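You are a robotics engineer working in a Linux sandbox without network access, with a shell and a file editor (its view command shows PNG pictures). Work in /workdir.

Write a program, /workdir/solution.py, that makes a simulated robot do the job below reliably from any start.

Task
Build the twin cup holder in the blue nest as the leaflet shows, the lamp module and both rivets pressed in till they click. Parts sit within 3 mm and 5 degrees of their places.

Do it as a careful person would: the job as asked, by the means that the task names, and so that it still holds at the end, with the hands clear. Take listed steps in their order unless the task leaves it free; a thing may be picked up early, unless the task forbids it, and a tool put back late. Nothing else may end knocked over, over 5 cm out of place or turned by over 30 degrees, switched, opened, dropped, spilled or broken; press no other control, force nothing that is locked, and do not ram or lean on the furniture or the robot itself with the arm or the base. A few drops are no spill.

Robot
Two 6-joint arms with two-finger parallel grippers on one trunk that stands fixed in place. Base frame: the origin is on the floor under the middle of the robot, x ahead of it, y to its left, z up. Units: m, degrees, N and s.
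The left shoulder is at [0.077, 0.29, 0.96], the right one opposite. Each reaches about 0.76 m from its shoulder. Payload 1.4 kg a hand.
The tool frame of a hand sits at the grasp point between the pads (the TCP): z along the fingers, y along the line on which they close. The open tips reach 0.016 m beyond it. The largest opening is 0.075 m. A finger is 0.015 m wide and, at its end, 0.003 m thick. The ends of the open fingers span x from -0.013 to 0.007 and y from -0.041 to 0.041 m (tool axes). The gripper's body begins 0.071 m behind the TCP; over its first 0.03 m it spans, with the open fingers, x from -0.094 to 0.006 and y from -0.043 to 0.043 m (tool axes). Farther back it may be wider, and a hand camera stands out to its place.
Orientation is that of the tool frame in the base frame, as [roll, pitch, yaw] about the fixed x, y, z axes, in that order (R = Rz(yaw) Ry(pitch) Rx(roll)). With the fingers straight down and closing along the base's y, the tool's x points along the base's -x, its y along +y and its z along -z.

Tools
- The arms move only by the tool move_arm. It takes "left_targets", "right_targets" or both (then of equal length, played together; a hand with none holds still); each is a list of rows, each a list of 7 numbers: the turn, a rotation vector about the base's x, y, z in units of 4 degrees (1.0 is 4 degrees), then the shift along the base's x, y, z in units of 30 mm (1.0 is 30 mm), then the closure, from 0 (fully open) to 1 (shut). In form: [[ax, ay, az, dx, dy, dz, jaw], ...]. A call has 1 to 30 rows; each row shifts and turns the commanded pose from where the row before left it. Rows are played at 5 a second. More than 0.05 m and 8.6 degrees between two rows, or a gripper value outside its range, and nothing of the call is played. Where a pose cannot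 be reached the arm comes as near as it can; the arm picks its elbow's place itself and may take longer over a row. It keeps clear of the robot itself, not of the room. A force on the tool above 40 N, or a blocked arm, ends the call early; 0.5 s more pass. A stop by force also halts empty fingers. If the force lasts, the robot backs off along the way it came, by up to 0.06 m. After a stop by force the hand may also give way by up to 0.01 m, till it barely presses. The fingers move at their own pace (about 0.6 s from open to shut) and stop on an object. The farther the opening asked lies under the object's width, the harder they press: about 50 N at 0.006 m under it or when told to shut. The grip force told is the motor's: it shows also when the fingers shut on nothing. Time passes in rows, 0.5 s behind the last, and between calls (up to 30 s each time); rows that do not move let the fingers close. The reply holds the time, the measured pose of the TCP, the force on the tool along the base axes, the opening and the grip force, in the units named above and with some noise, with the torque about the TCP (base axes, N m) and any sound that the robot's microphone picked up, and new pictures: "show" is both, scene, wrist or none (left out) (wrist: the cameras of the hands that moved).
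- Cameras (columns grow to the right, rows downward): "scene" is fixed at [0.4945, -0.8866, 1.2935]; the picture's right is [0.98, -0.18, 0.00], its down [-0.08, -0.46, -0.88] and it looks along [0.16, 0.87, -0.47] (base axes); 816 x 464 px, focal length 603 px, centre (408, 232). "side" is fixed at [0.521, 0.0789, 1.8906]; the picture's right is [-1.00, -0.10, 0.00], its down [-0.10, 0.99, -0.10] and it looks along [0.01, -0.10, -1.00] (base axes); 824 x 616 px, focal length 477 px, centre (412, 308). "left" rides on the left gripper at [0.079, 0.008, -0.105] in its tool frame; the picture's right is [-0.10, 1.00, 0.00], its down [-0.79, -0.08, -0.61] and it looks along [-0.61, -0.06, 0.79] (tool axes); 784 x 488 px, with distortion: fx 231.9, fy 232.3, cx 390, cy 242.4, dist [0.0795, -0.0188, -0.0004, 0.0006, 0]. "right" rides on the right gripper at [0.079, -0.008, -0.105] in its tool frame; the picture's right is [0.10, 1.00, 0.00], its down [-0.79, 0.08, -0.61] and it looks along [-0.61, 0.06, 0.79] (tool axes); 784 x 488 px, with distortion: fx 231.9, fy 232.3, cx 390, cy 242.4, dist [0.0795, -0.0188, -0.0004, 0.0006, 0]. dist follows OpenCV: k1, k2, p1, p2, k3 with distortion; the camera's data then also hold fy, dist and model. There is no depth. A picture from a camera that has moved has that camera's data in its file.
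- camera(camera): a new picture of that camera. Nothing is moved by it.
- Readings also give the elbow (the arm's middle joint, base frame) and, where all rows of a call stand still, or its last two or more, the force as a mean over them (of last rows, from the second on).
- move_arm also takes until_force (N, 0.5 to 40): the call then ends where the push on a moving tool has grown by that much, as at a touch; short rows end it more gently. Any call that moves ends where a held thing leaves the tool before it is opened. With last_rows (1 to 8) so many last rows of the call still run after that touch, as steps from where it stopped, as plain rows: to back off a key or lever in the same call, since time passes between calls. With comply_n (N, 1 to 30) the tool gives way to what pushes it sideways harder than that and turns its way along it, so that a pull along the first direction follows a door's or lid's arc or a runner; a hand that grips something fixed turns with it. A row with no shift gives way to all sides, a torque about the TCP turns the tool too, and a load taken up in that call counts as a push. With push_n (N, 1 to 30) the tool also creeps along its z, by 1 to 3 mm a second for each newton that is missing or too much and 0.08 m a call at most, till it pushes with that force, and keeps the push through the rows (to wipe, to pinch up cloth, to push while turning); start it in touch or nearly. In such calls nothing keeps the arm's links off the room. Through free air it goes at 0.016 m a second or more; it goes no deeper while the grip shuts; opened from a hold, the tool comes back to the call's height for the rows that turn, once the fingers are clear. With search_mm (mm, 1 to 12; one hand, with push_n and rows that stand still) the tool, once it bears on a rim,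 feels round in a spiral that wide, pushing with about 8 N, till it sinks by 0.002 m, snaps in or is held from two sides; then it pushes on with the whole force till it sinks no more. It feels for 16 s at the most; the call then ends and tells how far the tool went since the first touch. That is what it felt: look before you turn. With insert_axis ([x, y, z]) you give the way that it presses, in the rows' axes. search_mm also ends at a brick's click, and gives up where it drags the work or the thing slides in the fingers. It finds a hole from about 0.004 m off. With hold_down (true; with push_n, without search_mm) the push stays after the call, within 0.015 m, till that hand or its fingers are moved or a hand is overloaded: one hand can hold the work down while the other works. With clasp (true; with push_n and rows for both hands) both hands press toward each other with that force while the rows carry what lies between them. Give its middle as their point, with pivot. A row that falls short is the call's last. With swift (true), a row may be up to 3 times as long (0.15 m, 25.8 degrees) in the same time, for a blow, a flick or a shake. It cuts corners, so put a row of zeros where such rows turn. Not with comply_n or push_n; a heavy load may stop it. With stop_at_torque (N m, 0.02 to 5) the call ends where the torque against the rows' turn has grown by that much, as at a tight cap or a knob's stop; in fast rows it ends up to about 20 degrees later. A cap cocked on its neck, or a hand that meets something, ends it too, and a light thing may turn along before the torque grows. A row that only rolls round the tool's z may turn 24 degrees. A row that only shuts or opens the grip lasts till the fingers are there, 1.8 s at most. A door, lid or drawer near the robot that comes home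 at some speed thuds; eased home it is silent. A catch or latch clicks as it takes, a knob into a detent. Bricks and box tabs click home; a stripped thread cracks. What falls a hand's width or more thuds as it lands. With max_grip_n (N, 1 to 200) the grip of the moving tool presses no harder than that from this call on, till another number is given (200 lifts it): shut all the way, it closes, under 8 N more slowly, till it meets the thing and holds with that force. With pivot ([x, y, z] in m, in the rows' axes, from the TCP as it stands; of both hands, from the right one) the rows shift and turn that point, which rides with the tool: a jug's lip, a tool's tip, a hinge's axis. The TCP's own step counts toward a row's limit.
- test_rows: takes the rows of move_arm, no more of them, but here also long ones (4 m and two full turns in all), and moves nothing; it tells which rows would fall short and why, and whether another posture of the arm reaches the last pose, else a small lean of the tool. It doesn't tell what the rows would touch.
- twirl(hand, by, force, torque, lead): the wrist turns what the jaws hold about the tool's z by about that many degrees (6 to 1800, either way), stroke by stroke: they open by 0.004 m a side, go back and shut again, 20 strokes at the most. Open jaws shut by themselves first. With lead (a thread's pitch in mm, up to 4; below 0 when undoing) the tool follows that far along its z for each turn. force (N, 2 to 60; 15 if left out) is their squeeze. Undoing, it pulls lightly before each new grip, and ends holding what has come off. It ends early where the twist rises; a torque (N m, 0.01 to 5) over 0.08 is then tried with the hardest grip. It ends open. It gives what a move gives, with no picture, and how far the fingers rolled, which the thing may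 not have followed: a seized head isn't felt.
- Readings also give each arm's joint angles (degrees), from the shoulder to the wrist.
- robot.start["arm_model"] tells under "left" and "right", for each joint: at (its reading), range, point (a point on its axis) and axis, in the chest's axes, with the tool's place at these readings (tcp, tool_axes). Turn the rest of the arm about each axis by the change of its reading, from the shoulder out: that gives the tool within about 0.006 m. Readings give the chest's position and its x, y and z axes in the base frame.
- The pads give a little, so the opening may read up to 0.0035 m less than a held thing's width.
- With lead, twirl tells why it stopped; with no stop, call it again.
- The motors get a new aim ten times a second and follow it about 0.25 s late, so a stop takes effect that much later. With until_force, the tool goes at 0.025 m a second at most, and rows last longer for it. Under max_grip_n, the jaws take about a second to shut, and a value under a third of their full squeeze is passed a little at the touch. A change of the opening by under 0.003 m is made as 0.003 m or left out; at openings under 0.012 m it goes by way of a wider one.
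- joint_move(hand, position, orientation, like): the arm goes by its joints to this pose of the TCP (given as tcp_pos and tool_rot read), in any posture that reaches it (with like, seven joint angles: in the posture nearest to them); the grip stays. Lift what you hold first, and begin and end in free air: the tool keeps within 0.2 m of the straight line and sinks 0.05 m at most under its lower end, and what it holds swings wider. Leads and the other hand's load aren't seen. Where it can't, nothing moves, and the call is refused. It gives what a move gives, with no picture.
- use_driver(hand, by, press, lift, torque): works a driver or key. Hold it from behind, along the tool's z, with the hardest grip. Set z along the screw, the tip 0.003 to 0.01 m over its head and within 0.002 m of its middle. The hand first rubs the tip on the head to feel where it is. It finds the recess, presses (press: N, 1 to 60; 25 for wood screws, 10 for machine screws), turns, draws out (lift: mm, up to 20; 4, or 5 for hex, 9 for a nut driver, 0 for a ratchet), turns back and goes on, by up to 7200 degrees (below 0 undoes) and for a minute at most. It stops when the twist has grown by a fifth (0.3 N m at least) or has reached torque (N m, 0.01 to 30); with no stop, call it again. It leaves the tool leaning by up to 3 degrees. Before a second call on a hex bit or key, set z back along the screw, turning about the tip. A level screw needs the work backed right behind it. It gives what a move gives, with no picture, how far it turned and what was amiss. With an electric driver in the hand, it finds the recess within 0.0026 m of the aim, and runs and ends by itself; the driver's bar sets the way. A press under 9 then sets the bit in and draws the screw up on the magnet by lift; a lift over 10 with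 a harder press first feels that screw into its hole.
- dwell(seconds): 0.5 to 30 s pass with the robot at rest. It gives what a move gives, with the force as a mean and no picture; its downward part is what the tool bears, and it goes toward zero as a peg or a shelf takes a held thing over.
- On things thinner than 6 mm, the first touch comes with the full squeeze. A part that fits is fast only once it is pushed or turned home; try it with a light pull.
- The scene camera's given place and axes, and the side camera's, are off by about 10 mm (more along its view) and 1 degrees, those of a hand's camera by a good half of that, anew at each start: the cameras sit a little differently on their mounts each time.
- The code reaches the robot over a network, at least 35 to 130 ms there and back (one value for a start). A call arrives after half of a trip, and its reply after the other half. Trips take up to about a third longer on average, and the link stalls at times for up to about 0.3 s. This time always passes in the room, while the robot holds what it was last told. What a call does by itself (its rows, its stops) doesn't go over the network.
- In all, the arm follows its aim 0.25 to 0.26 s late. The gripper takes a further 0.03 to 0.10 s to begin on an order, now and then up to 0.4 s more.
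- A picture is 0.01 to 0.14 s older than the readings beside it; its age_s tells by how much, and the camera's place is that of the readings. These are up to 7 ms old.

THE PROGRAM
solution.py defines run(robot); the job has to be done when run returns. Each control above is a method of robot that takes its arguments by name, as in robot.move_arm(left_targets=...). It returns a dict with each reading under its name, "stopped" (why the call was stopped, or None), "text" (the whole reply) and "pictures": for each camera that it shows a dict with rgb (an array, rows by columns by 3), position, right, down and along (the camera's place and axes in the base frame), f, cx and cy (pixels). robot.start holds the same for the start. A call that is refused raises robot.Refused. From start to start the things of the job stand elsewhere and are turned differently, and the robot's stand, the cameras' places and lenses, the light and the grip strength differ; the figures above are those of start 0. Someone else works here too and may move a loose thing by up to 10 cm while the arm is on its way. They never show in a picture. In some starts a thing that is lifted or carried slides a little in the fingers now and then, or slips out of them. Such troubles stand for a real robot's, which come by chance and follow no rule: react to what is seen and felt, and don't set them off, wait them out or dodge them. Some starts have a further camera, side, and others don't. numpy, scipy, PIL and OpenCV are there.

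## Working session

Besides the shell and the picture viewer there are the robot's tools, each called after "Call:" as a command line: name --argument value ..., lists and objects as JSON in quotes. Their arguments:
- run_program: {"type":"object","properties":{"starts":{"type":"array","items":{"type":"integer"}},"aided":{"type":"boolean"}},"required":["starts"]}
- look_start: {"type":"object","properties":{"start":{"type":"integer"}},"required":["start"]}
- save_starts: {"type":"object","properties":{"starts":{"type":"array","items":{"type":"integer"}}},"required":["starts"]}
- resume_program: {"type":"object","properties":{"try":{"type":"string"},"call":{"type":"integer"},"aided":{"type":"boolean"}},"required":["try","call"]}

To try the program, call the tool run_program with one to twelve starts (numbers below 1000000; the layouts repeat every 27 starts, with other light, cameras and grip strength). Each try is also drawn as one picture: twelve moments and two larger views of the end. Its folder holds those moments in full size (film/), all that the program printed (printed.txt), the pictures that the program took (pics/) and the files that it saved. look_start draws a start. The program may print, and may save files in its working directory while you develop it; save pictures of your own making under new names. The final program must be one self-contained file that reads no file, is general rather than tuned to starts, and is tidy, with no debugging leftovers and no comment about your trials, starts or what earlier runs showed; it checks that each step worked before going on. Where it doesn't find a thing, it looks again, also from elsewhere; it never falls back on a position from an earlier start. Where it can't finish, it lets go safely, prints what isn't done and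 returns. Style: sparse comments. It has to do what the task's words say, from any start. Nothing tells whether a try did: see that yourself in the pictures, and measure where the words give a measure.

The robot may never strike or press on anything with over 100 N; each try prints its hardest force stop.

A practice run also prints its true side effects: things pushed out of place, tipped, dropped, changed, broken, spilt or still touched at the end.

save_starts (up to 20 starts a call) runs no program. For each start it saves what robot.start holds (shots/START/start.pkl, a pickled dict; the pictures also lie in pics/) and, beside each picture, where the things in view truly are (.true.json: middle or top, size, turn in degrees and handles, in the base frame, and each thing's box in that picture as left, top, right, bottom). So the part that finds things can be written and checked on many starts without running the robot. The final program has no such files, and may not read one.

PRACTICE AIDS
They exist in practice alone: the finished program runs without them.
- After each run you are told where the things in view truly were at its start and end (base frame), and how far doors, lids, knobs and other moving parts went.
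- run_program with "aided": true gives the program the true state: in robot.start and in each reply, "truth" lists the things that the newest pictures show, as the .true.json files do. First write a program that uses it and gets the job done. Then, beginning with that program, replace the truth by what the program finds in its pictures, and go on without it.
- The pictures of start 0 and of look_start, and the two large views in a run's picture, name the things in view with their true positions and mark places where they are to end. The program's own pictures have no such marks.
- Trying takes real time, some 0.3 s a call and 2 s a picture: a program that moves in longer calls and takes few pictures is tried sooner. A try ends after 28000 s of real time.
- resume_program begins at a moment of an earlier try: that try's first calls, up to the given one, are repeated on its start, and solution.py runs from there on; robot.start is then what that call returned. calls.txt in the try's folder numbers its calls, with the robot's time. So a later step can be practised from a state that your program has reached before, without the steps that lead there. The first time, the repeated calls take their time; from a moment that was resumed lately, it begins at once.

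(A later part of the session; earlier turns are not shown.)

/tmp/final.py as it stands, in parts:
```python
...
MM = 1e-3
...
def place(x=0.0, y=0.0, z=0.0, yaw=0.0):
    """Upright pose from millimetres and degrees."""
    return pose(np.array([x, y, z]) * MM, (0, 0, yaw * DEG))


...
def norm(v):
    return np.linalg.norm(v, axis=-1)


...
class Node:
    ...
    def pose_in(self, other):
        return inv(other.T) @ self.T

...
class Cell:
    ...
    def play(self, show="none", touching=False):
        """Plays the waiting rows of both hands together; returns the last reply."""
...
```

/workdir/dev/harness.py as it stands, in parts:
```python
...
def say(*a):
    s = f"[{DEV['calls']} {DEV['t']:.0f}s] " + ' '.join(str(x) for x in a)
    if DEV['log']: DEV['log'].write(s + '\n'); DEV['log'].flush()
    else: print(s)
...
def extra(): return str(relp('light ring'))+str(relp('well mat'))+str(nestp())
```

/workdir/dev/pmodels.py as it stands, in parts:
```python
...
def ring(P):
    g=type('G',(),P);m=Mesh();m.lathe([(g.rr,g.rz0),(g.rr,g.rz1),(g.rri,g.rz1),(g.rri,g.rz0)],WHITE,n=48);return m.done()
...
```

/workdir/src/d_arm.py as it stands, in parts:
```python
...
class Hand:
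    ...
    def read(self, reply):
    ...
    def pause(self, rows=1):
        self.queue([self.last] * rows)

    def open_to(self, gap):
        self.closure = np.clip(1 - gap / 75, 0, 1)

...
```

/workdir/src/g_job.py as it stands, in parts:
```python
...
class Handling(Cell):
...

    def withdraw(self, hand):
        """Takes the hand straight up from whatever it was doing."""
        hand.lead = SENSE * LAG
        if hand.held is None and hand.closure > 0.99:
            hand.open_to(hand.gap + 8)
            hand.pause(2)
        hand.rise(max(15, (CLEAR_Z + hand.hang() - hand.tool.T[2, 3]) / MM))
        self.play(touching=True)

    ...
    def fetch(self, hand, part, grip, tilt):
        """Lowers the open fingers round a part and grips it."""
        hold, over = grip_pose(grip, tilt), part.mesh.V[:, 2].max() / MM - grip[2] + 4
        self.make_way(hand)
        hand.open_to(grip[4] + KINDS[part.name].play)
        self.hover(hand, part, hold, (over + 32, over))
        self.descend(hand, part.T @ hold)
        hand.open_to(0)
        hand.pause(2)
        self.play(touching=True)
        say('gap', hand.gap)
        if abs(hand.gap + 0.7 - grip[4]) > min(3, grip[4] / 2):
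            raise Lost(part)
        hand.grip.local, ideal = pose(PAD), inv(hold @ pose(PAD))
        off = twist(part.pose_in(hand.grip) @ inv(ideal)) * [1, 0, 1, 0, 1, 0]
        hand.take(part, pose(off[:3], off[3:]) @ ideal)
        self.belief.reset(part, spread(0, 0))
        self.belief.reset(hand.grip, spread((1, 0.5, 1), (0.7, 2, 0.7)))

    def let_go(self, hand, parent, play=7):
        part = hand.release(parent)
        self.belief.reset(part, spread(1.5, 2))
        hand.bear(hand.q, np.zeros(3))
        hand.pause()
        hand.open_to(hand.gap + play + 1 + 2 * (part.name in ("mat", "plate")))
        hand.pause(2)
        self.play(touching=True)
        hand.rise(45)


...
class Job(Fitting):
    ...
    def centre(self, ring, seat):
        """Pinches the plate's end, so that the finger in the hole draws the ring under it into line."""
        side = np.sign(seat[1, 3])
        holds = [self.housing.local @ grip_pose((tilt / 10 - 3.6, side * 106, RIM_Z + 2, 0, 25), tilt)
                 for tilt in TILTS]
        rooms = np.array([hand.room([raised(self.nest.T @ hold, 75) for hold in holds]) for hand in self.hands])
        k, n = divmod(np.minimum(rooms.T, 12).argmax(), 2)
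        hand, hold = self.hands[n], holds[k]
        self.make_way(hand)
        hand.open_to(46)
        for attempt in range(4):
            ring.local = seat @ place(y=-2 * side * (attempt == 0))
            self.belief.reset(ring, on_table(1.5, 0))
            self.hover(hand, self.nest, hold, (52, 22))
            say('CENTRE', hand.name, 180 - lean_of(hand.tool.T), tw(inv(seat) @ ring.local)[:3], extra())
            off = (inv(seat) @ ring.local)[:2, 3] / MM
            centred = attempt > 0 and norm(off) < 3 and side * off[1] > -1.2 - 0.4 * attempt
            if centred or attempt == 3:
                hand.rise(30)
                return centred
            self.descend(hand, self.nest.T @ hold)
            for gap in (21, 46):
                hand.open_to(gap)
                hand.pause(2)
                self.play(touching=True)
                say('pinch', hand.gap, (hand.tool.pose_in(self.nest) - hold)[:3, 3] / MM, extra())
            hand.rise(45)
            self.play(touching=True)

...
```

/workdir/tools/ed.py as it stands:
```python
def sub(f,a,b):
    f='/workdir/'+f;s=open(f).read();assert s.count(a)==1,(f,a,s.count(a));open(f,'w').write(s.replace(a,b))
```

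Call:
run_program --starts '[56,66,67,68,69,70,71,72,73,74,75,76]' --aided true

```text
start 56: the program ran to its end; ended at 744 s after 303 calls; force stops 0; side effects: none; picture: runs/044_start56/film.png
truly, at the start (base frame, m): assembly nest middle [0.681, 0.002, 0.749], turned -106.0 degrees; holder housing middle [0.689, 0.289, 0.798], turned -90.0 degrees; trim plate middle [0.691, -0.325, 0.773], turned -96.0 degrees; well mat middle [0.555, 0.376, 0.774], turned -90.0 degrees; light ring middle [0.555, 0.265, 0.773], turned -90.0 degrees; centring finger middle [0.463, 0.38, 0.774], turned -90.0 degrees; centring finger middle [0.462, 0.325, 0.774], turned -90.0 degrees; centring finger middle [0.462, 0.27, 0.774], turned -90.0 degrees; well mat middle [0.567, -0.224, 0.774], turned -96.0 degrees; light ring middle [0.555, -0.335, 0.773], turned -96.0 degrees; centring finger middle [0.475, -0.212, 0.774], turned -96.0 degrees; centring finger middle [0.47, -0.267, 0.774], turned -96.0 degrees; centring finger middle [0.464, -0.321, 0.774], turned -96.0 degrees; push rivet middle [0.554, 0.179, 0.758], turned -90.0 degrees; push rivet middle [0.546, -0.42, 0.758], turned -96.0 degrees; lamp module middle [0.463, -0.387, 0.761], turned -96.0 degrees
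truly, at the end (base frame, m): assembly nest middle [0.661, 0.0, 0.749], turned -93.0 degrees; holder housing middle [0.66, 0.0, 0.784], turned -93.0 degrees; trim plate middle [0.66, 0.001, 0.82], turned -93.0 degrees; well mat middle [0.661, 0.056, 0.764], turned -93.0 degrees; light ring middle [0.663, 0.056, 0.81], turned -93.0 degrees; centring finger middle [0.698, 0.033, 0.794], turned -123.0 degrees; centring finger middle [0.625, 0.037, 0.794], turned 117.0 degrees; centring finger middle [0.665, 0.098, 0.794], turned -3.0 degrees; well mat middle [0.656, -0.056, 0.764], turned -93.0 degrees; light ring middle [0.657, -0.056, 0.81], turned -12.0 degrees; centring finger middle [0.694, -0.036, 0.794], turned -63.0 degrees; centring finger middle [0.621, -0.033, 0.794], turned 57.0 degrees; centring finger middle [0.655, -0.097, 0.794], turned 177.0 degrees; push rivet middle [0.698, -0.002, 0.821], turned -138.0 degrees; push rivet middle [0.622, 0.002, 0.821], turned -48.0 degrees; lamp module middle [0.66, 0.0, 0.805], turned -93.0 degrees
The cup holder is built.

start 66: the program ran to its end; ended at 791 s after 330 calls; force stops 0; side effects: none; picture: runs/044_start66/film.png
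truly, at the start (base frame, m): assembly nest middle [0.692, 0.096, 0.749], turned -82.0 degrees; holder housing middle [0.685, 0.409, 0.798], turned -86.0 degrees; trim plate middle [0.69, -0.215, 0.773], turned -95.0 degrees; well mat middle [0.545, 0.485, 0.774], turned -86.0 degrees; light ring middle [0.553, 0.375, 0.773], turned -86.0 degrees; centring finger middle [0.453, 0.481, 0.774], turned -86.0 degrees; centring finger middle [0.457, 0.427, 0.774], turned -86.0 degrees; centring finger middle [0.461, 0.372, 0.774], turned -86.0 degrees; well mat middle [0.565, -0.116, 0.774], turned -95.0 degrees; light ring middle [0.555, -0.227, 0.773], turned -95.0 degrees; centring finger middle [0.473, -0.105, 0.774], turned -95.0 degrees; centring finger middle [0.468, -0.16, 0.774], turned -95.0 degrees; centring finger middle [0.463, -0.215, 0.774], turned -95.0 degrees; push rivet middle [0.56, 0.289, 0.758], turned -86.0 degrees; push rivet middle [0.547, -0.313, 0.758], turned -95.0 degrees; lamp module middle [0.464, -0.28, 0.761], turned -95.0 degrees
truly, at the end (base frame, m): assembly nest middle [0.677, 0.092, 0.749], turned -94.0 degrees; holder housing middle [0.677, 0.093, 0.784], turned -94.0 degrees; trim plate middle [0.677, 0.093, 0.82], turned -94.0 degrees; well mat middle [0.679, 0.148, 0.764], turned -93.0 degrees; light ring middle [0.681, 0.149, 0.81], turned -94.0 degrees; centring finger middle [0.715, 0.125, 0.794], turned -124.0 degrees; centring finger middle [0.642, 0.129, 0.794], turned 116.0 degrees; centring finger middle [0.684, 0.19, 0.794], turned -4.0 degrees; well mat middle [0.671, 0.037, 0.764], turned -94.0 degrees; light ring middle [0.673, 0.037, 0.81], turned -7.0 degrees; centring finger middle [0.638, 0.06, 0.794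], turned 56.0 degrees; centring finger middle [0.711, 0.056, 0.794], turned -64.0 degrees; centring finger middle [0.67, -0.005, 0.794], turned 176.0 degrees; push rivet middle [0.715, 0.09, 0.821], turned -124.0 degrees; push rivet middle [0.639, 0.095, 0.821], turned -49.0 degrees; lamp module middle [0.677, 0.093, 0.805], turned -94.0 degrees
The cup holder is built.

start 67: the program ran to its end; ended at 722 s after 309 calls; force stops 0; side effects: none; picture: runs/044_start67/film.png
truly, at the start (base frame, m): assembly nest middle [0.668, -0.013, 0.749], turned -91.0 degrees; holder housing middle [0.686, 0.298, 0.798], turned -82.0 degrees; trim plate middle [0.667, -0.295, 0.773], turned -92.0 degrees; well mat middle [0.541, 0.365, 0.774], turned -82.0 degrees; light ring middle [0.556, 0.255, 0.773], turned -82.0 degrees; centring finger middle [0.449, 0.355, 0.774], turned -82.0 degrees; centring finger middle [0.457, 0.3, 0.774], turned -82.0 degrees; centring finger middle [0.464, 0.246, 0.774], turned -82.0 degrees; well mat middle [0.536, -0.204, 0.774], turned -92.0 degrees; light ring middle [0.532, -0.315, 0.773], turned -92.0 degrees; centring finger middle [0.444, -0.198, 0.774], turned -92.0 degrees; centring finger middle [0.442, -0.253, 0.774], turned -92.0 degrees; centring finger middle [0.44, -0.308, 0.774], turned -92.0 degrees; push rivet middle [0.568, 0.17, 0.758], turned -82.0 degrees; push rivet middle [0.53, -0.401, 0.758], turned -92.0 degrees; lamp module middle [0.445, -0.373, 0.761], turned -92.0 degrees
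truly, at the end (base frame, m): assembly nest middle [0.651, 0.0, 0.749], turned -81.0 degrees; holder housing middle [0.65, 0.0, 0.784], turned -80.0 degrees; trim plate middle [0.65, 0.0, 0.82], turned -80.0 degrees; well mat middle [0.639, 0.055, 0.764], turned -80.0 degrees; light ring middle [0.64, 0.054, 0.81], turned -61.0 degrees; centring finger middle [0.68, 0.04, 0.794], turned -110.0 degrees; centring finger middle [0.608, 0.028, 0.794], turned 130.0 degrees; centring finger middle [0.633, 0.096, 0.794], turned 10.0 degrees; well mat middle [0.658, -0.055, 0.764], turned -80.0 degrees; light ring middle [0.659, -0.055, 0.81], turned -49.0 degrees; centring finger middle [0.692, -0.028, 0.794], turned -50.0 degrees; centring finger middle [0.62, -0.041, 0.794], turned 70.0 degrees; centring finger middle [0.667, -0.097, 0.794], turned -170.0 degrees; push rivet middle [0.688, 0.006, 0.821], turned -126.0 degrees; push rivet middle [0.613, -0.007, 0.821], turned -80.0 degrees; lamp module middle [0.65, 0.0, 0.805], turned -80.0 degrees
The cup holder is built.

start 68: the program ran to its end; ended at 759 s after 302 calls; force stops 0; side effects: none; picture: runs/044_start68/film.png
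truly, at the start (base frame, m): assembly nest middle [0.603, -0.021, 0.749], turned -93.0 degrees; holder housing middle [0.629, 0.279, 0.798], turned -98.0 degrees; trim plate middle [0.613, -0.31, 0.773], turned -89.0 degrees; well mat middle [0.508, 0.383, 0.774], turned -98.0 degrees; light ring middle [0.493, 0.273, 0.773], turned -98.0 degrees; centring finger middle [0.417, 0.399, 0.774], turned -98.0 degrees; centring finger middle [0.41, 0.344, 0.774], turned -98.0 degrees; centring finger middle [0.402, 0.29, 0.774], turned -98.0 degrees; well mat middle [0.478, -0.224, 0.774], turned -89.0 degrees; light ring middle [0.479, -0.335, 0.773], turned -89.0 degrees; centring finger middle [0.386, -0.222, 0.774], turned -89.0 degrees; centring finger middle [0.386, -0.277, 0.774], turned -89.0 degrees; centring finger middle [0.387, -0.332, 0.774], turned -89.0 degrees; push rivet middle [0.482, 0.188, 0.758], turned -98.0 degrees; push rivet middle [0.48, -0.421, 0.758], turned -89.0 degrees; lamp module middle [0.393, -0.397, 0.761], turned -89.0 degrees
truly, at the end (base frame, m): assembly nest middle [0.569, -0.001, 0.749], turned -93.0 degrees; holder housing middle [0.568, -0.001, 0.784], turned -93.0 degrees; trim plate middle [0.568, 0.0, 0.82], turned -93.0 degrees; well mat middle [0.569, 0.056, 0.764], turned -93.0 degrees; light ring middle [0.571, 0.056, 0.81], turned -64.0 degrees; centring finger middle [0.606, 0.032, 0.794], turned -123.0 degrees; centring finger middle [0.533, 0.036, 0.794], turned 117.0 degrees; centring finger middle [0.573, 0.098, 0.794], turned -3.0 degrees; well mat middle [0.563, -0.056, 0.764], turned -93.0 degrees; light ring middle [0.565, -0.058, 0.81], turned -3.0 degrees; centring finger middle [0.602, -0.037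, 0.794], turned -63.0 degrees; centring finger middle [0.529, -0.033, 0.794], turned 57.0 degrees; centring finger middle [0.562, -0.099, 0.794], turned 177.0 degrees; push rivet middle [0.606, -0.003, 0.821], turned -124.0 degrees; push rivet middle [0.53, 0.002, 0.821], turned -93.0 degrees; lamp module middle [0.568, -0.001, 0.805], turned -93.0 degrees
The cup holder is built.

start 69: the program ran to its end; ended at 736 s after 302 calls; force stops 0; side effects: none; picture: runs/044_start69/film.png
truly, at the start (base frame, m): assembly nest middle [0.563, -0.006, 0.749], turned -94.0 degrees; holder housing middle [0.575, 0.288, 0.798], turned -92.0 degrees; trim plate middle [0.593, -0.288, 0.773], turned -88.0 degrees; well mat middle [0.445, 0.38, 0.774], turned -92.0 degrees; light ring middle [0.441, 0.269, 0.773], turned -92.0 degrees; centring finger middle [0.353, 0.386, 0.774], turned -92.0 degrees; centring finger middle [0.351, 0.331, 0.774], turned -92.0 degrees; centring finger middle [0.349, 0.277, 0.774], turned -92.0 degrees; well mat middle [0.456, -0.206, 0.774], turned -88.0 degrees; light ring middle [0.46, -0.317, 0.773], turned -88.0 degrees; centring finger middle [0.363, -0.206, 0.774], turned -88.0 degrees; centring finger middle [0.365, -0.261, 0.774], turned -88.0 degrees; centring finger middle [0.367, -0.316, 0.774], turned -88.0 degrees; push rivet middle [0.437, 0.183, 0.758], turned -92.0 degrees; push rivet middle [0.463, -0.403, 0.758], turned -88.0 degrees; lamp module middle [0.376, -0.381, 0.761], turned -88.0 degrees
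truly, at the end (base frame, m): assembly nest middle [0.532, -0.002, 0.749], turned -92.0 degrees; holder housing middle [0.532, -0.002, 0.784], turned -92.0 degrees; trim plate middle [0.531, -0.001, 0.82], turned -92.0 degrees; well mat middle [0.532, 0.055, 0.764], turned -92.0 degrees; light ring middle [0.533, 0.055, 0.81], turned -61.0 degrees; centring finger middle [0.569, 0.032, 0.794], turned -122.0 degrees; centring finger middle [0.496, 0.034, 0.794], turned 118.0 degrees; centring finger middle [0.534, 0.096, 0.794], turned -2.0 degrees; well mat middle [0.529, -0.058, 0.764], turned -91.0 degrees; light ring middle [0.529, -0.059, 0.81], turned -61.0 degrees; centring finger middle [0.567, -0.037, 0.794], turned -62.0 degrees; centring finger middle [0.494, -0.035, 0.794], turned 58.0 degrees; centring finger middle [0.529, -0.1, 0.794], turned 178.0 degrees; push rivet middle [0.57, -0.003, 0.821], turned -122.0 degrees; push rivet middle [0.494, -0.001, 0.821], turned -91.0 degrees; lamp module middle [0.532, -0.002, 0.805], turned -91.0 degrees
The cup holder is built.

start 70: the program ran to its end; ended at 772 s after 320 calls; force stops 0; side effects: none; picture: runs/044_start70/film.png
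truly, at the start (base frame, m): assembly nest middle [0.647, -0.014, 0.749], turned -82.0 degrees; holder housing middle [0.675, 0.269, 0.798], turned -94.0 degrees; trim plate middle [0.707, -0.298, 0.773], turned -91.0 degrees; well mat middle [0.548, 0.365, 0.774], turned -94.0 degrees; light ring middle [0.54, 0.254, 0.773], turned -94.0 degrees; centring finger middle [0.456, 0.374, 0.774], turned -94.0 degrees; centring finger middle [0.452, 0.319, 0.774], turned -94.0 degrees; centring finger middle [0.448, 0.264, 0.774], turned -94.0 degrees; well mat middle [0.574, -0.208, 0.774], turned -91.0 degrees; light ring middle [0.572, -0.319, 0.773], turned -91.0 degrees; centring finger middle [0.482, -0.203, 0.774], turned -91.0 degrees; centring finger middle [0.481, -0.258, 0.774], turned -91.0 degrees; centring finger middle [0.48, -0.313, 0.774], turned -91.0 degrees; push rivet middle [0.534, 0.168, 0.758], turned -94.0 degrees; push rivet middle [0.571, -0.405, 0.758], turned -91.0 degrees; lamp module middle [0.485, -0.379, 0.761], turned -91.0 degrees
truly, at the end (base frame, m): assembly nest middle [0.632, -0.02, 0.749], turned -94.0 degrees; holder housing middle [0.632, -0.02, 0.784], turned -94.0 degrees; trim plate middle [0.631, -0.02, 0.82], turned -94.0 degrees; well mat middle [0.634, 0.036, 0.764], turned -93.0 degrees; light ring middle [0.636, 0.037, 0.81], turned -60.0 degrees; centring finger middle [0.67, 0.012, 0.794], turned -124.0 degrees; centring finger middle [0.597, 0.017, 0.794], turned 116.0 degrees; centring finger middle [0.638, 0.079, 0.794], turned -4.0 degrees; well mat middle [0.626, -0.076, 0.764], turned -94.0 degrees; light ring middle [0.628, -0.076, 0.81], turned -63.0 degrees; centring finger middle [0.666, -0.057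, 0.794], turned -64.0 degrees; centring finger middle [0.593, -0.052, 0.794], turned 56.0 degrees; centring finger middle [0.625, -0.118, 0.794], turned 176.0 degrees; push rivet middle [0.67, -0.022, 0.821], turned -125.0 degrees; push rivet middle [0.594, -0.017, 0.821], turned -94.0 degrees; lamp module middle [0.632, -0.02, 0.805], turned -94.0 degrees
The cup holder is built.

start 71: the program ran to its end; ended at 704 s after 290 calls; force stops 0; side effects: none; picture: runs/044_start71/film.png
truly, at the start (base frame, m): assembly nest middle [0.59, -0.01, 0.749], turned -90.0 degrees; holder housing middle [0.636, 0.266, 0.798], turned -91.0 degrees; trim plate middle [0.637, -0.301, 0.773], turned -94.0 degrees; well mat middle [0.504, 0.355, 0.774], turned -91.0 degrees; light ring middle [0.502, 0.244, 0.773], turned -91.0 degrees; centring finger middle [0.412, 0.36, 0.774], turned -91.0 degrees; centring finger middle [0.411, 0.305, 0.774], turned -91.0 degrees; centring finger middle [0.41, 0.25, 0.774], turned -91.0 degrees; well mat middle [0.509, -0.206, 0.774], turned -94.0 degrees; light ring middle [0.501, -0.316, 0.773], turned -94.0 degrees; centring finger middle [0.417, -0.196, 0.774], turned -94.0 degrees; centring finger middle [0.413, -0.251, 0.774], turned -94.0 degrees; centring finger middle [0.41, -0.306, 0.774], turned -94.0 degrees; push rivet middle [0.5, 0.158, 0.758], turned -91.0 degrees; push rivet middle [0.495, -0.402, 0.758], turned -94.0 degrees; lamp module middle [0.411, -0.371, 0.761], turned -94.0 degrees
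truly, at the end (base frame, m): assembly nest middle [0.564, -0.007, 0.749], turned -89.0 degrees; holder housing middle [0.564, -0.006, 0.784], turned -89.0 degrees; trim plate middle [0.563, -0.006, 0.82], turned -88.0 degrees; well mat middle [0.56, 0.05, 0.764], turned -89.0 degrees; light ring middle [0.562, 0.051, 0.81], turned -60.0 degrees; centring finger middle [0.599, 0.03, 0.794], turned -119.0 degrees; centring finger middle [0.526, 0.028, 0.794], turned 121.0 degrees; centring finger middle [0.561, 0.092, 0.794], turned 2.0 degrees; well mat middle [0.563, -0.062, 0.764], turned -89.0 degrees; light ring middle [0.565, -0.063, 0.81], turned -52.0 degrees; centring finger middle [0.601, -0.04, 0.794], turned -58.0 degrees; centring finger middle [0.528, -0.042, 0.794], turned 61.0 degrees; centring finger middle [0.566, -0.104, 0.794], turned -179.0 degrees; push rivet middle [0.602, -0.005, 0.821], turned -119.0 degrees; push rivet middle [0.526, -0.007, 0.821], turned -89.0 degrees; lamp module middle [0.564, -0.006, 0.805], turned -88.0 degrees
The cup holder is built.

start 72: the program ran to its end; ended at 774 s after 317 calls; force stops 0; side effects: none; picture: runs/044_start72/film.png
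truly, at the start (base frame, m): assembly nest middle [0.613, -0.013, 0.749], turned -79.0 degrees; holder housing middle [0.63, 0.284, 0.798], turned -87.0 degrees; trim plate middle [0.639, -0.298, 0.773], turned -86.0 degrees; well mat middle [0.491, 0.362, 0.774], turned -87.0 degrees; light ring middle [0.498, 0.251, 0.773], turned -87.0 degrees; centring finger middle [0.399, 0.36, 0.774], turned -87.0 degrees; centring finger middle [0.402, 0.305, 0.774], turned -87.0 degrees; centring finger middle [0.405, 0.25, 0.774], turned -87.0 degrees; well mat middle [0.499, -0.22, 0.774], turned -86.0 degrees; light ring middle [0.507, -0.331, 0.773], turned -86.0 degrees; centring finger middle [0.407, -0.224, 0.774], turned -86.0 degrees; centring finger middle [0.411, -0.279, 0.774], turned -86.0 degrees; centring finger middle [0.415, -0.333, 0.774], turned -86.0 degrees; push rivet middle [0.503, 0.166, 0.758], turned -87.0 degrees; push rivet middle [0.513, -0.417, 0.758], turned -86.0 degrees; lamp module middle [0.425, -0.398, 0.761], turned -86.0 degrees
truly, at the end (base frame, m): assembly nest middle [0.583, -0.013, 0.749], turned -78.0 degrees; holder housing middle [0.583, -0.013, 0.784], turned -78.0 degrees; trim plate middle [0.583, -0.013, 0.82], turned -77.0 degrees; well mat middle [0.57, 0.041, 0.764], turned -78.0 degrees; light ring middle [0.57, 0.041, 0.81], turned -47.0 degrees; centring finger middle [0.611, 0.028, 0.794], turned -108.0 degrees; centring finger middle [0.54, 0.012, 0.794], turned 132.0 degrees; centring finger middle [0.562, 0.082, 0.794], turned 13.0 degrees; well mat middle [0.594, -0.068, 0.764], turned -78.0 degrees; light ring middle [0.595, -0.068, 0.81], turned -51.0 degrees; centring finger middle [0.627, -0.04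, 0.794], turned -48.0 degrees; centring finger middle [0.555, -0.055, 0.794], turned 72.0 degrees; centring finger middle [0.604, -0.109, 0.794], turned -167.0 degrees; push rivet middle [0.62, -0.005, 0.821], turned -108.0 degrees; push rivet middle [0.546, -0.021, 0.821], turned -78.0 degrees; lamp module middle [0.584, -0.013, 0.805], turned -77.0 degrees
The cup holder is built.

start 73: the program ran to its end; ended at 700 s after 290 calls; force stops 0; side effects: none; picture: runs/044_start73/film.png
truly, at the start (base frame, m): assembly nest middle [0.59, -0.06, 0.749], turned -90.0 degrees; holder housing middle [0.626, 0.217, 0.798], turned -92.0 degrees; trim plate middle [0.644, -0.338, 0.773], turned -91.0 degrees; well mat middle [0.496, 0.308, 0.774], turned -92.0 degrees; light ring middle [0.492, 0.197, 0.773], turned -92.0 degrees; centring finger middle [0.404, 0.314, 0.774], turned -92.0 degrees; centring finger middle [0.402, 0.259, 0.774], turned -92.0 degrees; centring finger middle [0.4, 0.204, 0.774], turned -92.0 degrees; well mat middle [0.511, -0.249, 0.774], turned -91.0 degrees; light ring middle [0.51, -0.36, 0.773], turned -91.0 degrees; centring finger middle [0.419, -0.245, 0.774], turned -91.0 degrees; centring finger middle [0.418, -0.3, 0.774], turned -91.0 degrees; centring finger middle [0.418, -0.355, 0.774], turned -91.0 degrees; push rivet middle [0.489, 0.111, 0.758], turned -92.0 degrees; push rivet middle [0.509, -0.446, 0.758], turned -91.0 degrees; lamp module middle [0.423, -0.42, 0.761], turned -91.0 degrees
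truly, at the end (base frame, m): assembly nest middle [0.561, -0.052, 0.749], turned -83.0 degrees; holder housing middle [0.56, -0.051, 0.784], turned -83.0 degrees; trim plate middle [0.56, -0.051, 0.82], turned -83.0 degrees; well mat middle [0.552, 0.004, 0.764], turned -83.0 degrees; light ring middle [0.553, 0.005, 0.81], turned -53.0 degrees; centring finger middle [0.592, -0.012, 0.794], turned -113.0 degrees; centring finger middle [0.519, -0.022, 0.794], turned 127.0 degrees; centring finger middle [0.548, 0.046, 0.794], turned 7.0 degrees; well mat middle [0.566, -0.107, 0.764], turned -83.0 degrees; light ring middle [0.568, -0.108, 0.81], turned 8.0 degrees; centring finger middle [0.601, -0.081, 0.794], turned -52.0 degrees; centring finger middle [0.528, -0.09, 0.794], turned 67.0 degrees; centring finger middle [0.573, -0.149, 0.794], turned -173.0 degrees; push rivet middle [0.598, -0.047, 0.821], turned -128.0 degrees; push rivet middle [0.523, -0.056, 0.821], turned -82.0 degrees; lamp module middle [0.56, -0.051, 0.805], turned -83.0 degrees
The cup holder is built.

start 74: the program ran to its end; ended at 718 s after 296 calls; force stops 0; side effects: none; picture: runs/044_start74/film.png
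truly, at the start (base frame, m): assembly nest middle [0.59, -0.06, 0.749], turned -90.0 degrees; holder housing middle [0.64, 0.217, 0.798], turned -89.0 degrees; trim plate middle [0.648, -0.337, 0.773], turned -87.0 degrees; well mat middle [0.504, 0.302, 0.774], turned -89.0 degrees; light ring middle [0.506, 0.191, 0.773], turned -89.0 degrees; centring finger middle [0.412, 0.303, 0.774], turned -89.0 degrees; centring finger middle [0.413, 0.248, 0.774], turned -89.0 degrees; centring finger middle [0.414, 0.193, 0.774], turned -89.0 degrees; well mat middle [0.51, -0.257, 0.774], turned -87.0 degrees; light ring middle [0.516, -0.368, 0.773], turned -87.0 degrees; centring finger middle [0.418, -0.259, 0.774], turned -87.0 degrees; centring finger middle [0.421, -0.314, 0.774], turned -87.0 degrees; centring finger middle [0.424, -0.369, 0.774], turned -87.0 degrees; push rivet middle [0.508, 0.105, 0.758], turned -89.0 degrees; push rivet middle [0.52, -0.454, 0.758], turned -87.0 degrees; lamp module middle [0.433, -0.434, 0.761], turned -87.0 degrees
truly, at the end (base frame, m): assembly nest middle [0.564, -0.055, 0.749], turned -84.0 degrees; holder housing middle [0.564, -0.055, 0.784], turned -84.0 degrees; trim plate middle [0.564, -0.055, 0.82], turned -84.0 degrees; well mat middle [0.556, 0.001, 0.764], turned -84.0 degrees; light ring middle [0.557, 0.0, 0.81], turned -52.0 degrees; centring finger middle [0.596, -0.017, 0.794], turned -114.0 degrees; centring finger middle [0.523, -0.025, 0.794], turned 126.0 degrees; centring finger middle [0.553, 0.042, 0.794], turned 6.0 degrees; well mat middle [0.568, -0.111, 0.764], turned -84.0 degrees; light ring middle [0.569, -0.111, 0.81], turned -45.0 degrees; centring finger middle [0.604, -0.085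, 0.794], turned -54.0 degrees; centring finger middle [0.531, -0.094, 0.794], turned 66.0 degrees; centring finger middle [0.574, -0.152, 0.794], turned -174.0 degrees; push rivet middle [0.602, -0.051, 0.821], turned -129.0 degrees; push rivet middle [0.526, -0.059, 0.821], turned -70.0 degrees; lamp module middle [0.564, -0.055, 0.805], turned -84.0 degrees
The cup holder is built.

start 75: the program ran to its end; ended at 690 s after 300 calls; force stops 0; side effects: none; picture: runs/044_start75/film.png
truly, at the start (base frame, m): assembly nest middle [0.625, 0.0, 0.749], turned -96.0 degrees; holder housing middle [0.634, 0.31, 0.798], turned -91.0 degrees; trim plate middle [0.636, -0.305, 0.773], turned -94.0 degrees; well mat middle [0.502, 0.399, 0.774], turned -91.0 degrees; light ring middle [0.5, 0.288, 0.773], turned -91.0 degrees; centring finger middle [0.409, 0.404, 0.774], turned -91.0 degrees; centring finger middle [0.408, 0.349, 0.774], turned -91.0 degrees; centring finger middle [0.407, 0.294, 0.774], turned -91.0 degrees; well mat middle [0.509, -0.209, 0.774], turned -94.0 degrees; light ring middle [0.501, -0.32, 0.773], turned -94.0 degrees; centring finger middle [0.417, -0.2, 0.774], turned -94.0 degrees; centring finger middle [0.413, -0.255, 0.774], turned -94.0 degrees; centring finger middle [0.409, -0.31, 0.774], turned -94.0 degrees; push rivet middle [0.498, 0.202, 0.758], turned -91.0 degrees; push rivet middle [0.495, -0.406, 0.758], turned -94.0 degrees; lamp module middle [0.411, -0.375, 0.761], turned -94.0 degrees
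truly, at the end (base frame, m): assembly nest middle [0.604, 0.004, 0.749], turned -98.0 degrees; holder housing middle [0.603, 0.005, 0.784], turned -98.0 degrees; trim plate middle [0.603, 0.005, 0.82], turned -97.0 degrees; well mat middle [0.609, 0.061, 0.764], turned -97.0 degrees; light ring middle [0.61, 0.06, 0.81], turned -66.0 degrees; centring finger middle [0.644, 0.035, 0.794], turned -128.0 degrees; centring finger middle [0.571, 0.045, 0.794], turned 112.0 degrees; centring finger middle [0.616, 0.102, 0.794], turned -8.0 degrees; well mat middle [0.594, -0.05, 0.764], turned -98.0 degrees; light ring middle [0.596, -0.051, 0.81], turned -67.0 degrees; centring finger middle [0.635, -0.034, 0.794], turned -68.0 degrees; centring finger middle [0.562, -0.024, 0.794], turned 52.0 degrees; centring finger middle [0.59, -0.093, 0.794], turned 172.0 degrees; push rivet middle [0.641, 0.0, 0.821], turned -128.0 degrees; push rivet middle [0.566, 0.01, 0.821], turned -51.0 degrees; lamp module middle [0.603, 0.005, 0.805], turned -97.0 degrees
The cup holder is built.

start 76: the program ran to its end; ended at 736 s after 302 calls; force stops 0; side effects: none; picture: runs/044_start76/film.png
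truly, at the start (base frame, m): assembly nest middle [0.641, 0.09, 0.749], turned -87.0 degrees; holder housing middle [0.685, 0.375, 0.798], turned -93.0 degrees; trim plate middle [0.677, -0.225, 0.773], turned -96.0 degrees; well mat middle [0.556, 0.469, 0.774], turned -93.0 degrees; light ring middle [0.55, 0.358, 0.773], turned -93.0 degrees; centring finger middle [0.464, 0.476, 0.774], turned -93.0 degrees; centring finger middle [0.461, 0.421, 0.774], turned -93.0 degrees; centring finger middle [0.458, 0.366, 0.774], turned -93.0 degrees; well mat middle [0.554, -0.124, 0.774], turned -96.0 degrees; light ring middle [0.542, -0.234, 0.773], turned -96.0 degrees; centring finger middle [0.462, -0.111, 0.774], turned -96.0 degrees; centring finger middle [0.456, -0.166, 0.774], turned -96.0 degrees; centring finger middle [0.45, -0.22, 0.774], turned -96.0 degrees; push rivet middle [0.546, 0.272, 0.758], turned -93.0 degrees; push rivet middle [0.532, -0.32, 0.758], turned -96.0 degrees; lamp module middle [0.449, -0.285, 0.761], turned -96.0 degrees
truly, at the end (base frame, m): assembly nest middle [0.615, 0.093, 0.749], turned -96.0 degrees; holder housing middle [0.615, 0.093, 0.784], turned -96.0 degrees; trim plate middle [0.615, 0.093, 0.82], turned -96.0 degrees; well mat middle [0.619, 0.149, 0.764], turned -96.0 degrees; light ring middle [0.622, 0.149, 0.81], turned -95.0 degrees; centring finger middle [0.654, 0.124, 0.794], turned -126.0 degrees; centring finger middle [0.582, 0.131, 0.794], turned 114.0 degrees; centring finger middle [0.625, 0.19, 0.794], turned -6.0 degrees; well mat middle [0.608, 0.037, 0.764], turned -95.0 degrees; light ring middle [0.609, 0.036, 0.81], turned -139.0 degrees; centring finger middle [0.647, 0.055, 0.794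], turned -66.0 degrees; centring finger middle [0.575, 0.063, 0.794], turned 54.0 degrees; centring finger middle [0.605, -0.005, 0.794], turned 174.0 degrees; push rivet middle [0.653, 0.089, 0.821], turned -126.0 degrees; push rivet middle [0.577, 0.097, 0.821], turned -51.0 degrees; lamp module middle [0.615, 0.093, 0.805], turned -96.0 degrees
The cup holder is built.
```

```bash
cd /workdir; cat > tools/cen.py <<'E'
import sys,glob,re,ast
for d in sorted(glob.glob('/workdir/runs/'+sys.argv[1])):
    out=[]
    for l in open(d+'/log.txt'):
        m=re.search(r'CENTRE (\w+) (\S+) \[(.*?)\] (\[.*?\])(\[\[|\[\])',l)
        if m:
            est=[float(v) for v in m[3].split()]
            try: tr=ast.literal_eval(m[4])
            except Exception: tr=[]
            out.append(f"{m[1][0]}{float(m[2]):.0f} est({est[0]:+.1f},{est[1]:+.1f}) true"+''.join(f"({t[0]:+.1f},{abs(t[1])-56:+.1f})" for t in tr))
        m=re.search(r'pinch (\S+)',l)
        if m and float(m[1])<40: out.append(f'gap{float(m[1]):.1f}')
    print(d[-7:],' | '.join(out))
E
python3 tools/cen.py '044*'; python3 tools/sm.py '044*' 4 | cut -c1-200 | head -70
```

```text
start56 l49 est(+1.6,-3.1) true(+0.2,-1.9)(-0.2,-2.9) | gap25.6 | l49 est(+1.2,-0.4) true(-0.9,+0.1)(-0.3,-2.9) | r43 est(+1.0,+3.3) true(-0.9,+0.1)(-0.3,-2.9) | gap24.8 | r43 est(+1.1,-0.1) true(+0.1,+0.1)(-0.1,+0.1)
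start66 l46 est(+0.9,-2.6) true(+0.3,-2.9)(-0.2,-0.9) | gap25.6 | l46 est(+1.2,-0.2) true(-0.9,+0.1)(-0.3,-1.8) | r54 est(+1.2,+2.4) true(-0.9,+0.1)(-0.3,-1.8) | gap25.5 | r54 est(+1.3,+0.5) true(+0.1,+0.1)(-0.1,+0.1)
start67 l43 est(+0.9,-2.6) true(-0.8,-3.2)(-0.5,-1.4) | gap25.6 | l43 est(+0.1,-0.7) true(-0.4,-1.3)(-0.5,-1.4) | r49 est(+0.9,+2.5) true(-0.4,-1.3)(-0.5,-1.4) | gap25.3 | r49 est(+0.7,+0.4) true(-0.5,-1.1)(-0.7,-0.3)
start68 l28 est(-0.2,-1.9) true(-0.8,-2.0)(-1.1,-0.9) | gap24.4 | l27 est(-0.7,+1.2) true(-1.0,+1.0)(-1.1,-0.9) | r22 est(-0.1,+1.9) true(-1.0,+1.0)(-1.1,-0.9) | gap24.0 | r21 est(+0.1,-1.7) true(+0.0,+1.1)(-0.0,+1.1)
start69 l22 est(-0.1,-1.4) true(-0.9,-2.0)(-0.1,-1.0) | gap24.7 | l22 est(-0.3,+0.3) true(-2.0,+0.0)(-0.1,-1.0) | r16 est(+0.1,+1.6) true(-2.0,+0.0)(-0.1,-1.0) | gap24.3 | r16 est(-0.5,-1.3) true(-1.0,+1.0)(-1.0,+1.1)
start70 l43 est(+0.2,-1.4) true(+0.2,-0.9)(-1.2,-1.8) | gap24.4 | l43 est(+0.3,+1.8) true(+1.0,+1.2)(-0.2,-0.9) | r37 est(+0.3,+1.7) true(+1.0,+1.2)(-0.2,-0.9) | gap25.2 | r37 est(+0.5,+0.3) true(+0.0,+1.1)(-0.1,+0.1)
start71 l28 est(-0.0,-2.3) true(-1.0,-1.0)(-0.9,-2.0) | gap24.3 | l28 est(-0.2,+1.0) true(-1.0,+1.0)(-0.9,-2.0) | r25 est(+0.3,+2.3) true(-1.0,+1.0)(-0.9,-2.0) | gap24.4 | r25 est(-0.6,-1.3) true(-1.0,+1.0)(+0.0,+1.0)
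start72 l31 est(+0.3,-1.7) true(-0.7,-1.7)(-0.3,-1.9) | gap24.4 | l31 est(-0.0,+0.2) true(-0.3,+0.3)(+0.5,-0.7) | r34 est(+0.6,+1.5) true(-0.3,+0.3)(+0.5,-0.7) | gap24.4 | r35 est(+0.4,+0.0) true(-1.5,-0.5)(+0.3,+0.3)
start73 l31 est(+0.2,-1.8) true(-0.4,-1.5)(+0.4,-1.5) | gap24.5 | l31 est(+0.3,+0.6) true(-0.1,+0.4)(+0.2,-0.6) | r22 est(-0.4,+1.7) true(-0.1,+0.4)(+0.2,-0.6) | gap24.1 | r22 est(+0.1,-1.8) true(-0.1,+0.4)(+1.0,+1.6)
start74 l37 est(+0.1,-1.4) true(-0.3,-1.7)(-0.6,-2.8) | gap24.8 | l37 est(-0.1,-0.2) true(-0.2,-0.7)(-0.6,-2.8) | r28 est(+0.6,+3.1) true(-0.2,-0.7)(-0.6,-2.8) | gap24.4 | r28 est(-0.5,-0.3) true(-1.2,-0.6)(-0.9,+0.2)
start75 l34 est(+0.5,-1.6) true(-0.6,-1.6)(-0.4,-1.4) | gap24.7 | l34 est(+0.2,-0.2) true(-0.7,-0.6)(-0.3,-0.4) | r31 est(+0.1,+1.6) true(-0.7,-0.6)(-0.3,-0.4) | gap24.5 | r31 est(-0.4,-0.1) true(-0.7,-0.6)(+0.9,+0.4)
start76 l33 est(+1.2,-3.3) true(+0.4,-2.7)(-0.3,-1.7) | gap24.1 | l34 est(+1.6,+1.3) true(+2.1,+0.5)(-0.3,-1.7) | r45 est(+1.6,+3.1) true(+2.1,+0.5)(-0.3,-1.7) | gap25.2 | r45 est(+1.9,-0.2) true(+1.1,+0.4)(-0.0,+1.3)
044_start56 37:matL:LOST mat 40:matL:NOTE seek mat 68.52015395443811 0.938446995022209 
044_start66 203:ringR:try2
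044_start67 233:rivetR:grip(-0.4,0.8,-1°)err[-2.  -1.2  1.6  0. ]
044_start68 71:fingerL:grip(0.1,0.2,-1°)err[-3.1 -0.8  0.3  0. ] 85:fingerL:grip(-0.1,-0.3,-0°)err[-1.7 -2.  -0.3  0. ] 98:fingerL:grip(0.2,-0.2,-2°)err[-2.   0.8  1.7  2. ] 112:fingerR:grip(0.3,0.1,0
044_start69 232:rivetR:grip(-0.3,0.7,-1°)err[-1.6 -1.   2.4  1. ]
044_start70 199:plateR:STOP( hand): the held thing left th) 199:plateR:LOST plate 202:plateR:NOTE seek plate 359.64240916477263 0.7587014902544 213:plateR:grip(2.0,3.6,1°)err[-0.1 -0.3  0.1  0. ]
044_start71 170:ringL:try2 206:rivetL:grip(-0.4,0.3,-1°)err[-1.   2.6  1.3  1. ] 224:rivetR:grip(-0.6,0.4,-1°)err[-2.3 -0.4  1.8  1. ]
044_start72 194:plateR:BLOCKED 222:rivetL:grip(-2.1,0.6,-2°)err[-1.9  2.2  2.   3. ]
044_start73 72:fingerL:grip(-0.2,-0.2,-1°)err[-2.7 -0.6  0.4  1. ] 98:fingerL:grip(-0.4,-0.1,-1°)err[-2.7  1.2  0.9  1. ] 112:fingerR:grip(0.1,-0.0,-0°)err[ 2.7 -0.5  0.5  1. ]
044_start74 31:housingL:NOTE jump [-21.94   0.55  16.54  -0.8   -1.17  -0. 43:matL:NOTE jump [-22.3    0.91  14.94  -0.09  -0.05   0. 70:fingerL:NOTE jump [-24.88  -0.19   5.89  -0.24  -0.1    0. 162:
044_start75 210:rivetL:STOP(and): the arm was blocked (han)
044_start76 9:nest:NOTE jump [16.67 21.25 -8.12 -1.82 -0.02 -2.65] 23:housingL:NOTE jump [-19.45 -12.96  20.38   0.22   0.33  -0. 30:housingL:grip(2.0,-2.3,-0°)err[0.3 0.9 0.5 1. ]
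```

```bash
cd /workdir && python3 - <<'E'
exec(open('/workdir/tools/ed.py').read())
sub('src/g_job.py', "            ring.local = seat @ place(y=-2 * side * (attempt == 0))\n", "            ring.local = seat\n")
sub('src/g_job.py', "centred = attempt > 0 and norm(off) < 3 and", "centred = pinched and norm(off) < 3 and")
sub('src/g_job.py', "        hand, hold = self.hands[n], holds[k]\n", "        hand, hold, pinched = self.hands[n], holds[k], False\n")
sub('src/g_job.py', '''            for gap in (21, 46):
                hand.open_to(gap)
                hand.pause(2)
                self.play(touching=True)
                say('pinch', hand.gap, (hand.tool.pose_in(self.nest) - hold)[:3, 3] / MM, extra())
''', '''            self.set_jaws(hand, 21)
            say('pinch', hand.gap, (hand.tool.pose_in(self.nest) - hold)[:3, 3] / MM, extra())
            pinched = abs(hand.gap - 25) < 2
            self.set_jaws(hand, 46)
''')
sub('src/g_job.py', '''        hand.open_to(0)
        hand.pause(2)
        self.play(touching=True)
        say('gap', hand.gap)
''', '''        self.set_jaws(hand, 0)
        say('gap', hand.gap)
''')
sub('src/g_job.py', '''        hand.open_to(hand.gap + play + 1 + 2 * (part.name in ("mat", "plate")))
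        hand.pause(2)
        self.play(touching=True)
''', '''        self.set_jaws(hand, hand.gap + play + 1 + 2 * (part.name in ("mat", "plate")))
''')
sub('src/g_job.py', '''    def withdraw(self, hand):''', '''    def set_jaws(self, hand, gap):
        hand.open_to(gap)
        hand.pause(2)
        self.play(touching=True)

    def withdraw(self, hand):''')
E
grep -v " fit " runs/044_start72/log.txt | grep -B7 -A6 BLOCKED | cut -c1-260; echo ------; grep -v " fit " runs/044_start75/log.txt | grep -B6 -A7 "STOPPED" | cut -c1-260; echo -----; grep "NOTE\|RESULT" runs/044_start74/log.txt | cut -c1-120
```

```text
[188 490s] CHECKPOINT 11ring
[188 490s] INSTALL plate right 3.8787193201316996 (0, 0, -1.5, 0, 33) 31 0.0 0.0
[190 496s] fetch miss 33.35596728656617 [ 0.21  0.76  0.41 -0.63  0.44  0.54]
[191 499s] fetch miss 4.273783028562362 [ 0.27  1.15  0.4  -0.57  0.48  0.5 ]
[192 501s] fetch miss 2.2509863060868778 [ 0.22  0.91  0.69 -0.83  0.48  0.53]
[193 504s] fetch miss 7.237352043039694 [ 0.2   0.72 -0.22 -0.04  0.45  0.67]
[194 506s] fetch miss 6.621202114832636 [ 0.31  0.78  0.72 -0.88  0.5   0.5 ]
[194 506s] BLOCKED
[197 512s] INSTALL plate right 3.888202533832088 (0, 0, -1.5, 0, 33) 31 0.0 0.0
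[199 516s] fetch miss 34.29459476231077 [ 0.24  0.85  0.41 -0.55  0.4   0.55]
[200 518s] fetch miss 2.8015604422441673 [ 0.13  1.07  0.21 -0.37  0.52  0.52]
[201 520s] fetch miss 2.378007765244905 [ 0.19  1.13  0.29 -0.27  0.55  0.57]
[202 523s] fetch miss 4.560904535793737 [ 0.19  0.98  0.11 -0.61  0.48  0.41]
[203 525s] fetch miss 1.6188821091336132 [ 0.21  0.95  0.17 -0.54  0.45  0.43]
------
[204 500s] press 7 [-7.9, 4.0, 5.0] [-0.13  2.12  2.07  1.08 -0.07 -0.26] [-0.11 -0.16  0.47 -0.23  0.1   0.01]
[205 502s] press 13 [5.9, -3.5, 13.4] [-0.23  4.36  2.81  2.68 -0.12 -0.28] [ 0.42 -0.73  1.37 -0.3  -0.    0.1 ]
[206 503s] press 18 [1.9, -2.7, 16.6] [-0.08  5.89  3.72  3.69 -0.04 -0.26] [ 1.85  0.58  3.49 -0.32  0.3   0.  ]
[207 504s] press 22 [1.0, -0.7, 21.0] [-0.12  7.16  4.56  4.18  0.04 -0.23] [ 3.55  0.25  4.19 -0.29  0.7   0.09]
[208 505s] press 26 [-0.6, -0.4, 24.0] [-0.06  8.71  4.51  5.38  0.18 -0.29] [ 6.39  0.57  6.2  -0.22  1.   -0.01]
[209 506s] press 30 [-1.5, 1.1, 25.5] [-0.19  9.57  5.36  6.06  0.05 -0.35] [ 9.15  0.01 10.09 -0.4   1.6   0.09]
[210 508s] STOPPED stopped in row 3 (left hand): the arm was blocked (hand on something outside); the commanded pose is now the measured one
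[210 508s] TEXT ['heard: snap', 'stopped in row 3 (left hand): the arm was blocked (hand on something outside); the commanded pose is now the measured one']
[210 508s] press 34 [0.0, -0.6, 3.3] [0. 0. 0. 0. 0. 0.] [-0.98  0.07  1.1  -0.22 -0.3   0.01]
[214 514s] RESULT rivet [ 1.21 -0.14 -0.27  0.28 -0.27  0.12] 33.0 0.9428571428571428
[214 514s] CHECKPOINT 13rivet
[214 514s] INSTALL rivet right 1.309421231091073 (0, 0, 2, 0, 16) 10 0.0 45.00000000000001
[217 522s] fetch miss 34.01765772251626 [ 0.25  0.75  0.45 -0.7   0.54  0.42]
[218 524s] fetch miss 0.5960533742080119 [ 0.31  0.88  0.24 -0.52  0.67  0.47]
-----
[31 75s] NOTE jump [-21.94   0.55  16.54  -0.8   -1.17  -0.33]
[37 91s] RESULT housing [-0.33  1.06 -0.04  0.01  0.35 -0.19] 745.4302009230767 0.8718460006200385
[43 109s] NOTE jump [-22.3    0.91  14.94  -0.09  -0.05   0.35]
[51 134s] RESULT mat [-0.75  0.49 -0.49 -0.29  0.59  0.49] 34.578725352999214 0.8002830327878797
[63 164s] RESULT mat [-1.12 -0.69 -0.63  0.19 -0.45 -0.18] 13.224020153109386 0.8620600879156608
[70 184s] NOTE jump [-24.88  -0.19   5.89  -0.24  -0.1    0.36]
[76 206s] RESULT finger [ 0.89  0.52 -0.12 -0.34  0.26 -0.2 ] 61.23034447852305 0.8695610544383043
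[89 242s] RESULT finger [ 0.07 -1.06  0.4   0.07 -0.21  0.33] 68.07515083703873 0.7626198035959455
[101 274s] RESULT finger [-0.   -0.04 -0.72 -0.29 -0.32 -0.09] 83.77594278799775 0.8376263978709624
[114 307s] RESULT finger [ 0.09 -0.58 -0.19  0.17  0.21  0.12] 51.603917155817136 0.8405871961567905
[126 338s] RESULT finger [ 0.43  0.15  0.12 -0.25  0.02 -0.03] 61.03099979437241 0.8821163604295646
[137 363s] RESULT finger [ 0.08  0.14 -0.77 -0.08 -0.59  0.04] 70.44753621529102 0.8297181417287091
[155 402s] RESULT lamp [-0.16  0.1   0.27  0.03 -0.08  0.08] 55.29703734815121 0.8707719583720743
[162 420s] NOTE jump [-21.61 -13.55   4.71   0.04  -0.41   0.28]
[169 439s] RESULT ring [-0.55 -0.22  0.55  0.22  0.36  0.17] 315.34921071541993 0.931852633855827
[182 470s] RESULT ring [ 1.05  2.2   0.35  0.29  0.16 -0.06] 303.2135924831932 0.9404491594855819
[197 514s] RESULT plate [-0.57 -0.24  0.13 -0.08  0.33 -0.03] 694.4673820395253 0.9751723893043476
[216 557s] RESULT rivet [ 0.15  0.22 -0.23  0.23 -0.49 -0.01] 37.0 0.9487179487179487
[232 594s] RESULT rivet [ 0.15  0.14  0.04 -0.16 -0.13 -0.03] 34.0 0.9444444444444444
```

```bash
cd /workdir && cat > tools/pr.py <<'E'
import sys,glob,re
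for d in sorted(sum((glob.glob('/workdir/runs/'+a) for a in sys.argv[1:]),[])):
    out=[];cur=None
    for l in open(d+'/log.txt'):
        m=re.search(r'INSTALL (\w+) (\w+) \S+ \(.*?\) (\d+)',l)
        if m:
            cur=None
            if m[1] in('lamp','rivet'): cur=[m[1][0]+m[2][0].upper()+m[3],None,None,'',''];out.append(cur)
        if cur:
            m=re.search(r'press (\d+) \[(.*?)\] \[.*?\] \[(.*?)\]',l)
            if m:
                f=[float(v) for v in m[2].split(',')]
                cur[1]=m[1]
                if not cur[3]: cur[2]=f[2];cur[4]=[round(float(v)) for v in m[3].split()[:3]]
            if 'heard: snap' in l: cur[3]='*'
            if 'STOPPED' in l: cur[0]+='!'
            if 'tamp' in l: cur[0]+='T'
    print(d[-11:],' | '.join(f'{c[0]} step{c[1]} before:{c[2]}N {c[4]}{c[3]}' for c in out))
E
python3 tools/pr.py '037*' '040*' '044*'
```

```text
Traceback (most recent call last):
  File "/workdir/tools/pr.py", line 12, in <module>
    f=[float(v) for v in m[2].split(',')]
       ~~~~~^^^
ValueError: could not convert string to float: '-3.  -2.9  8.8'
```

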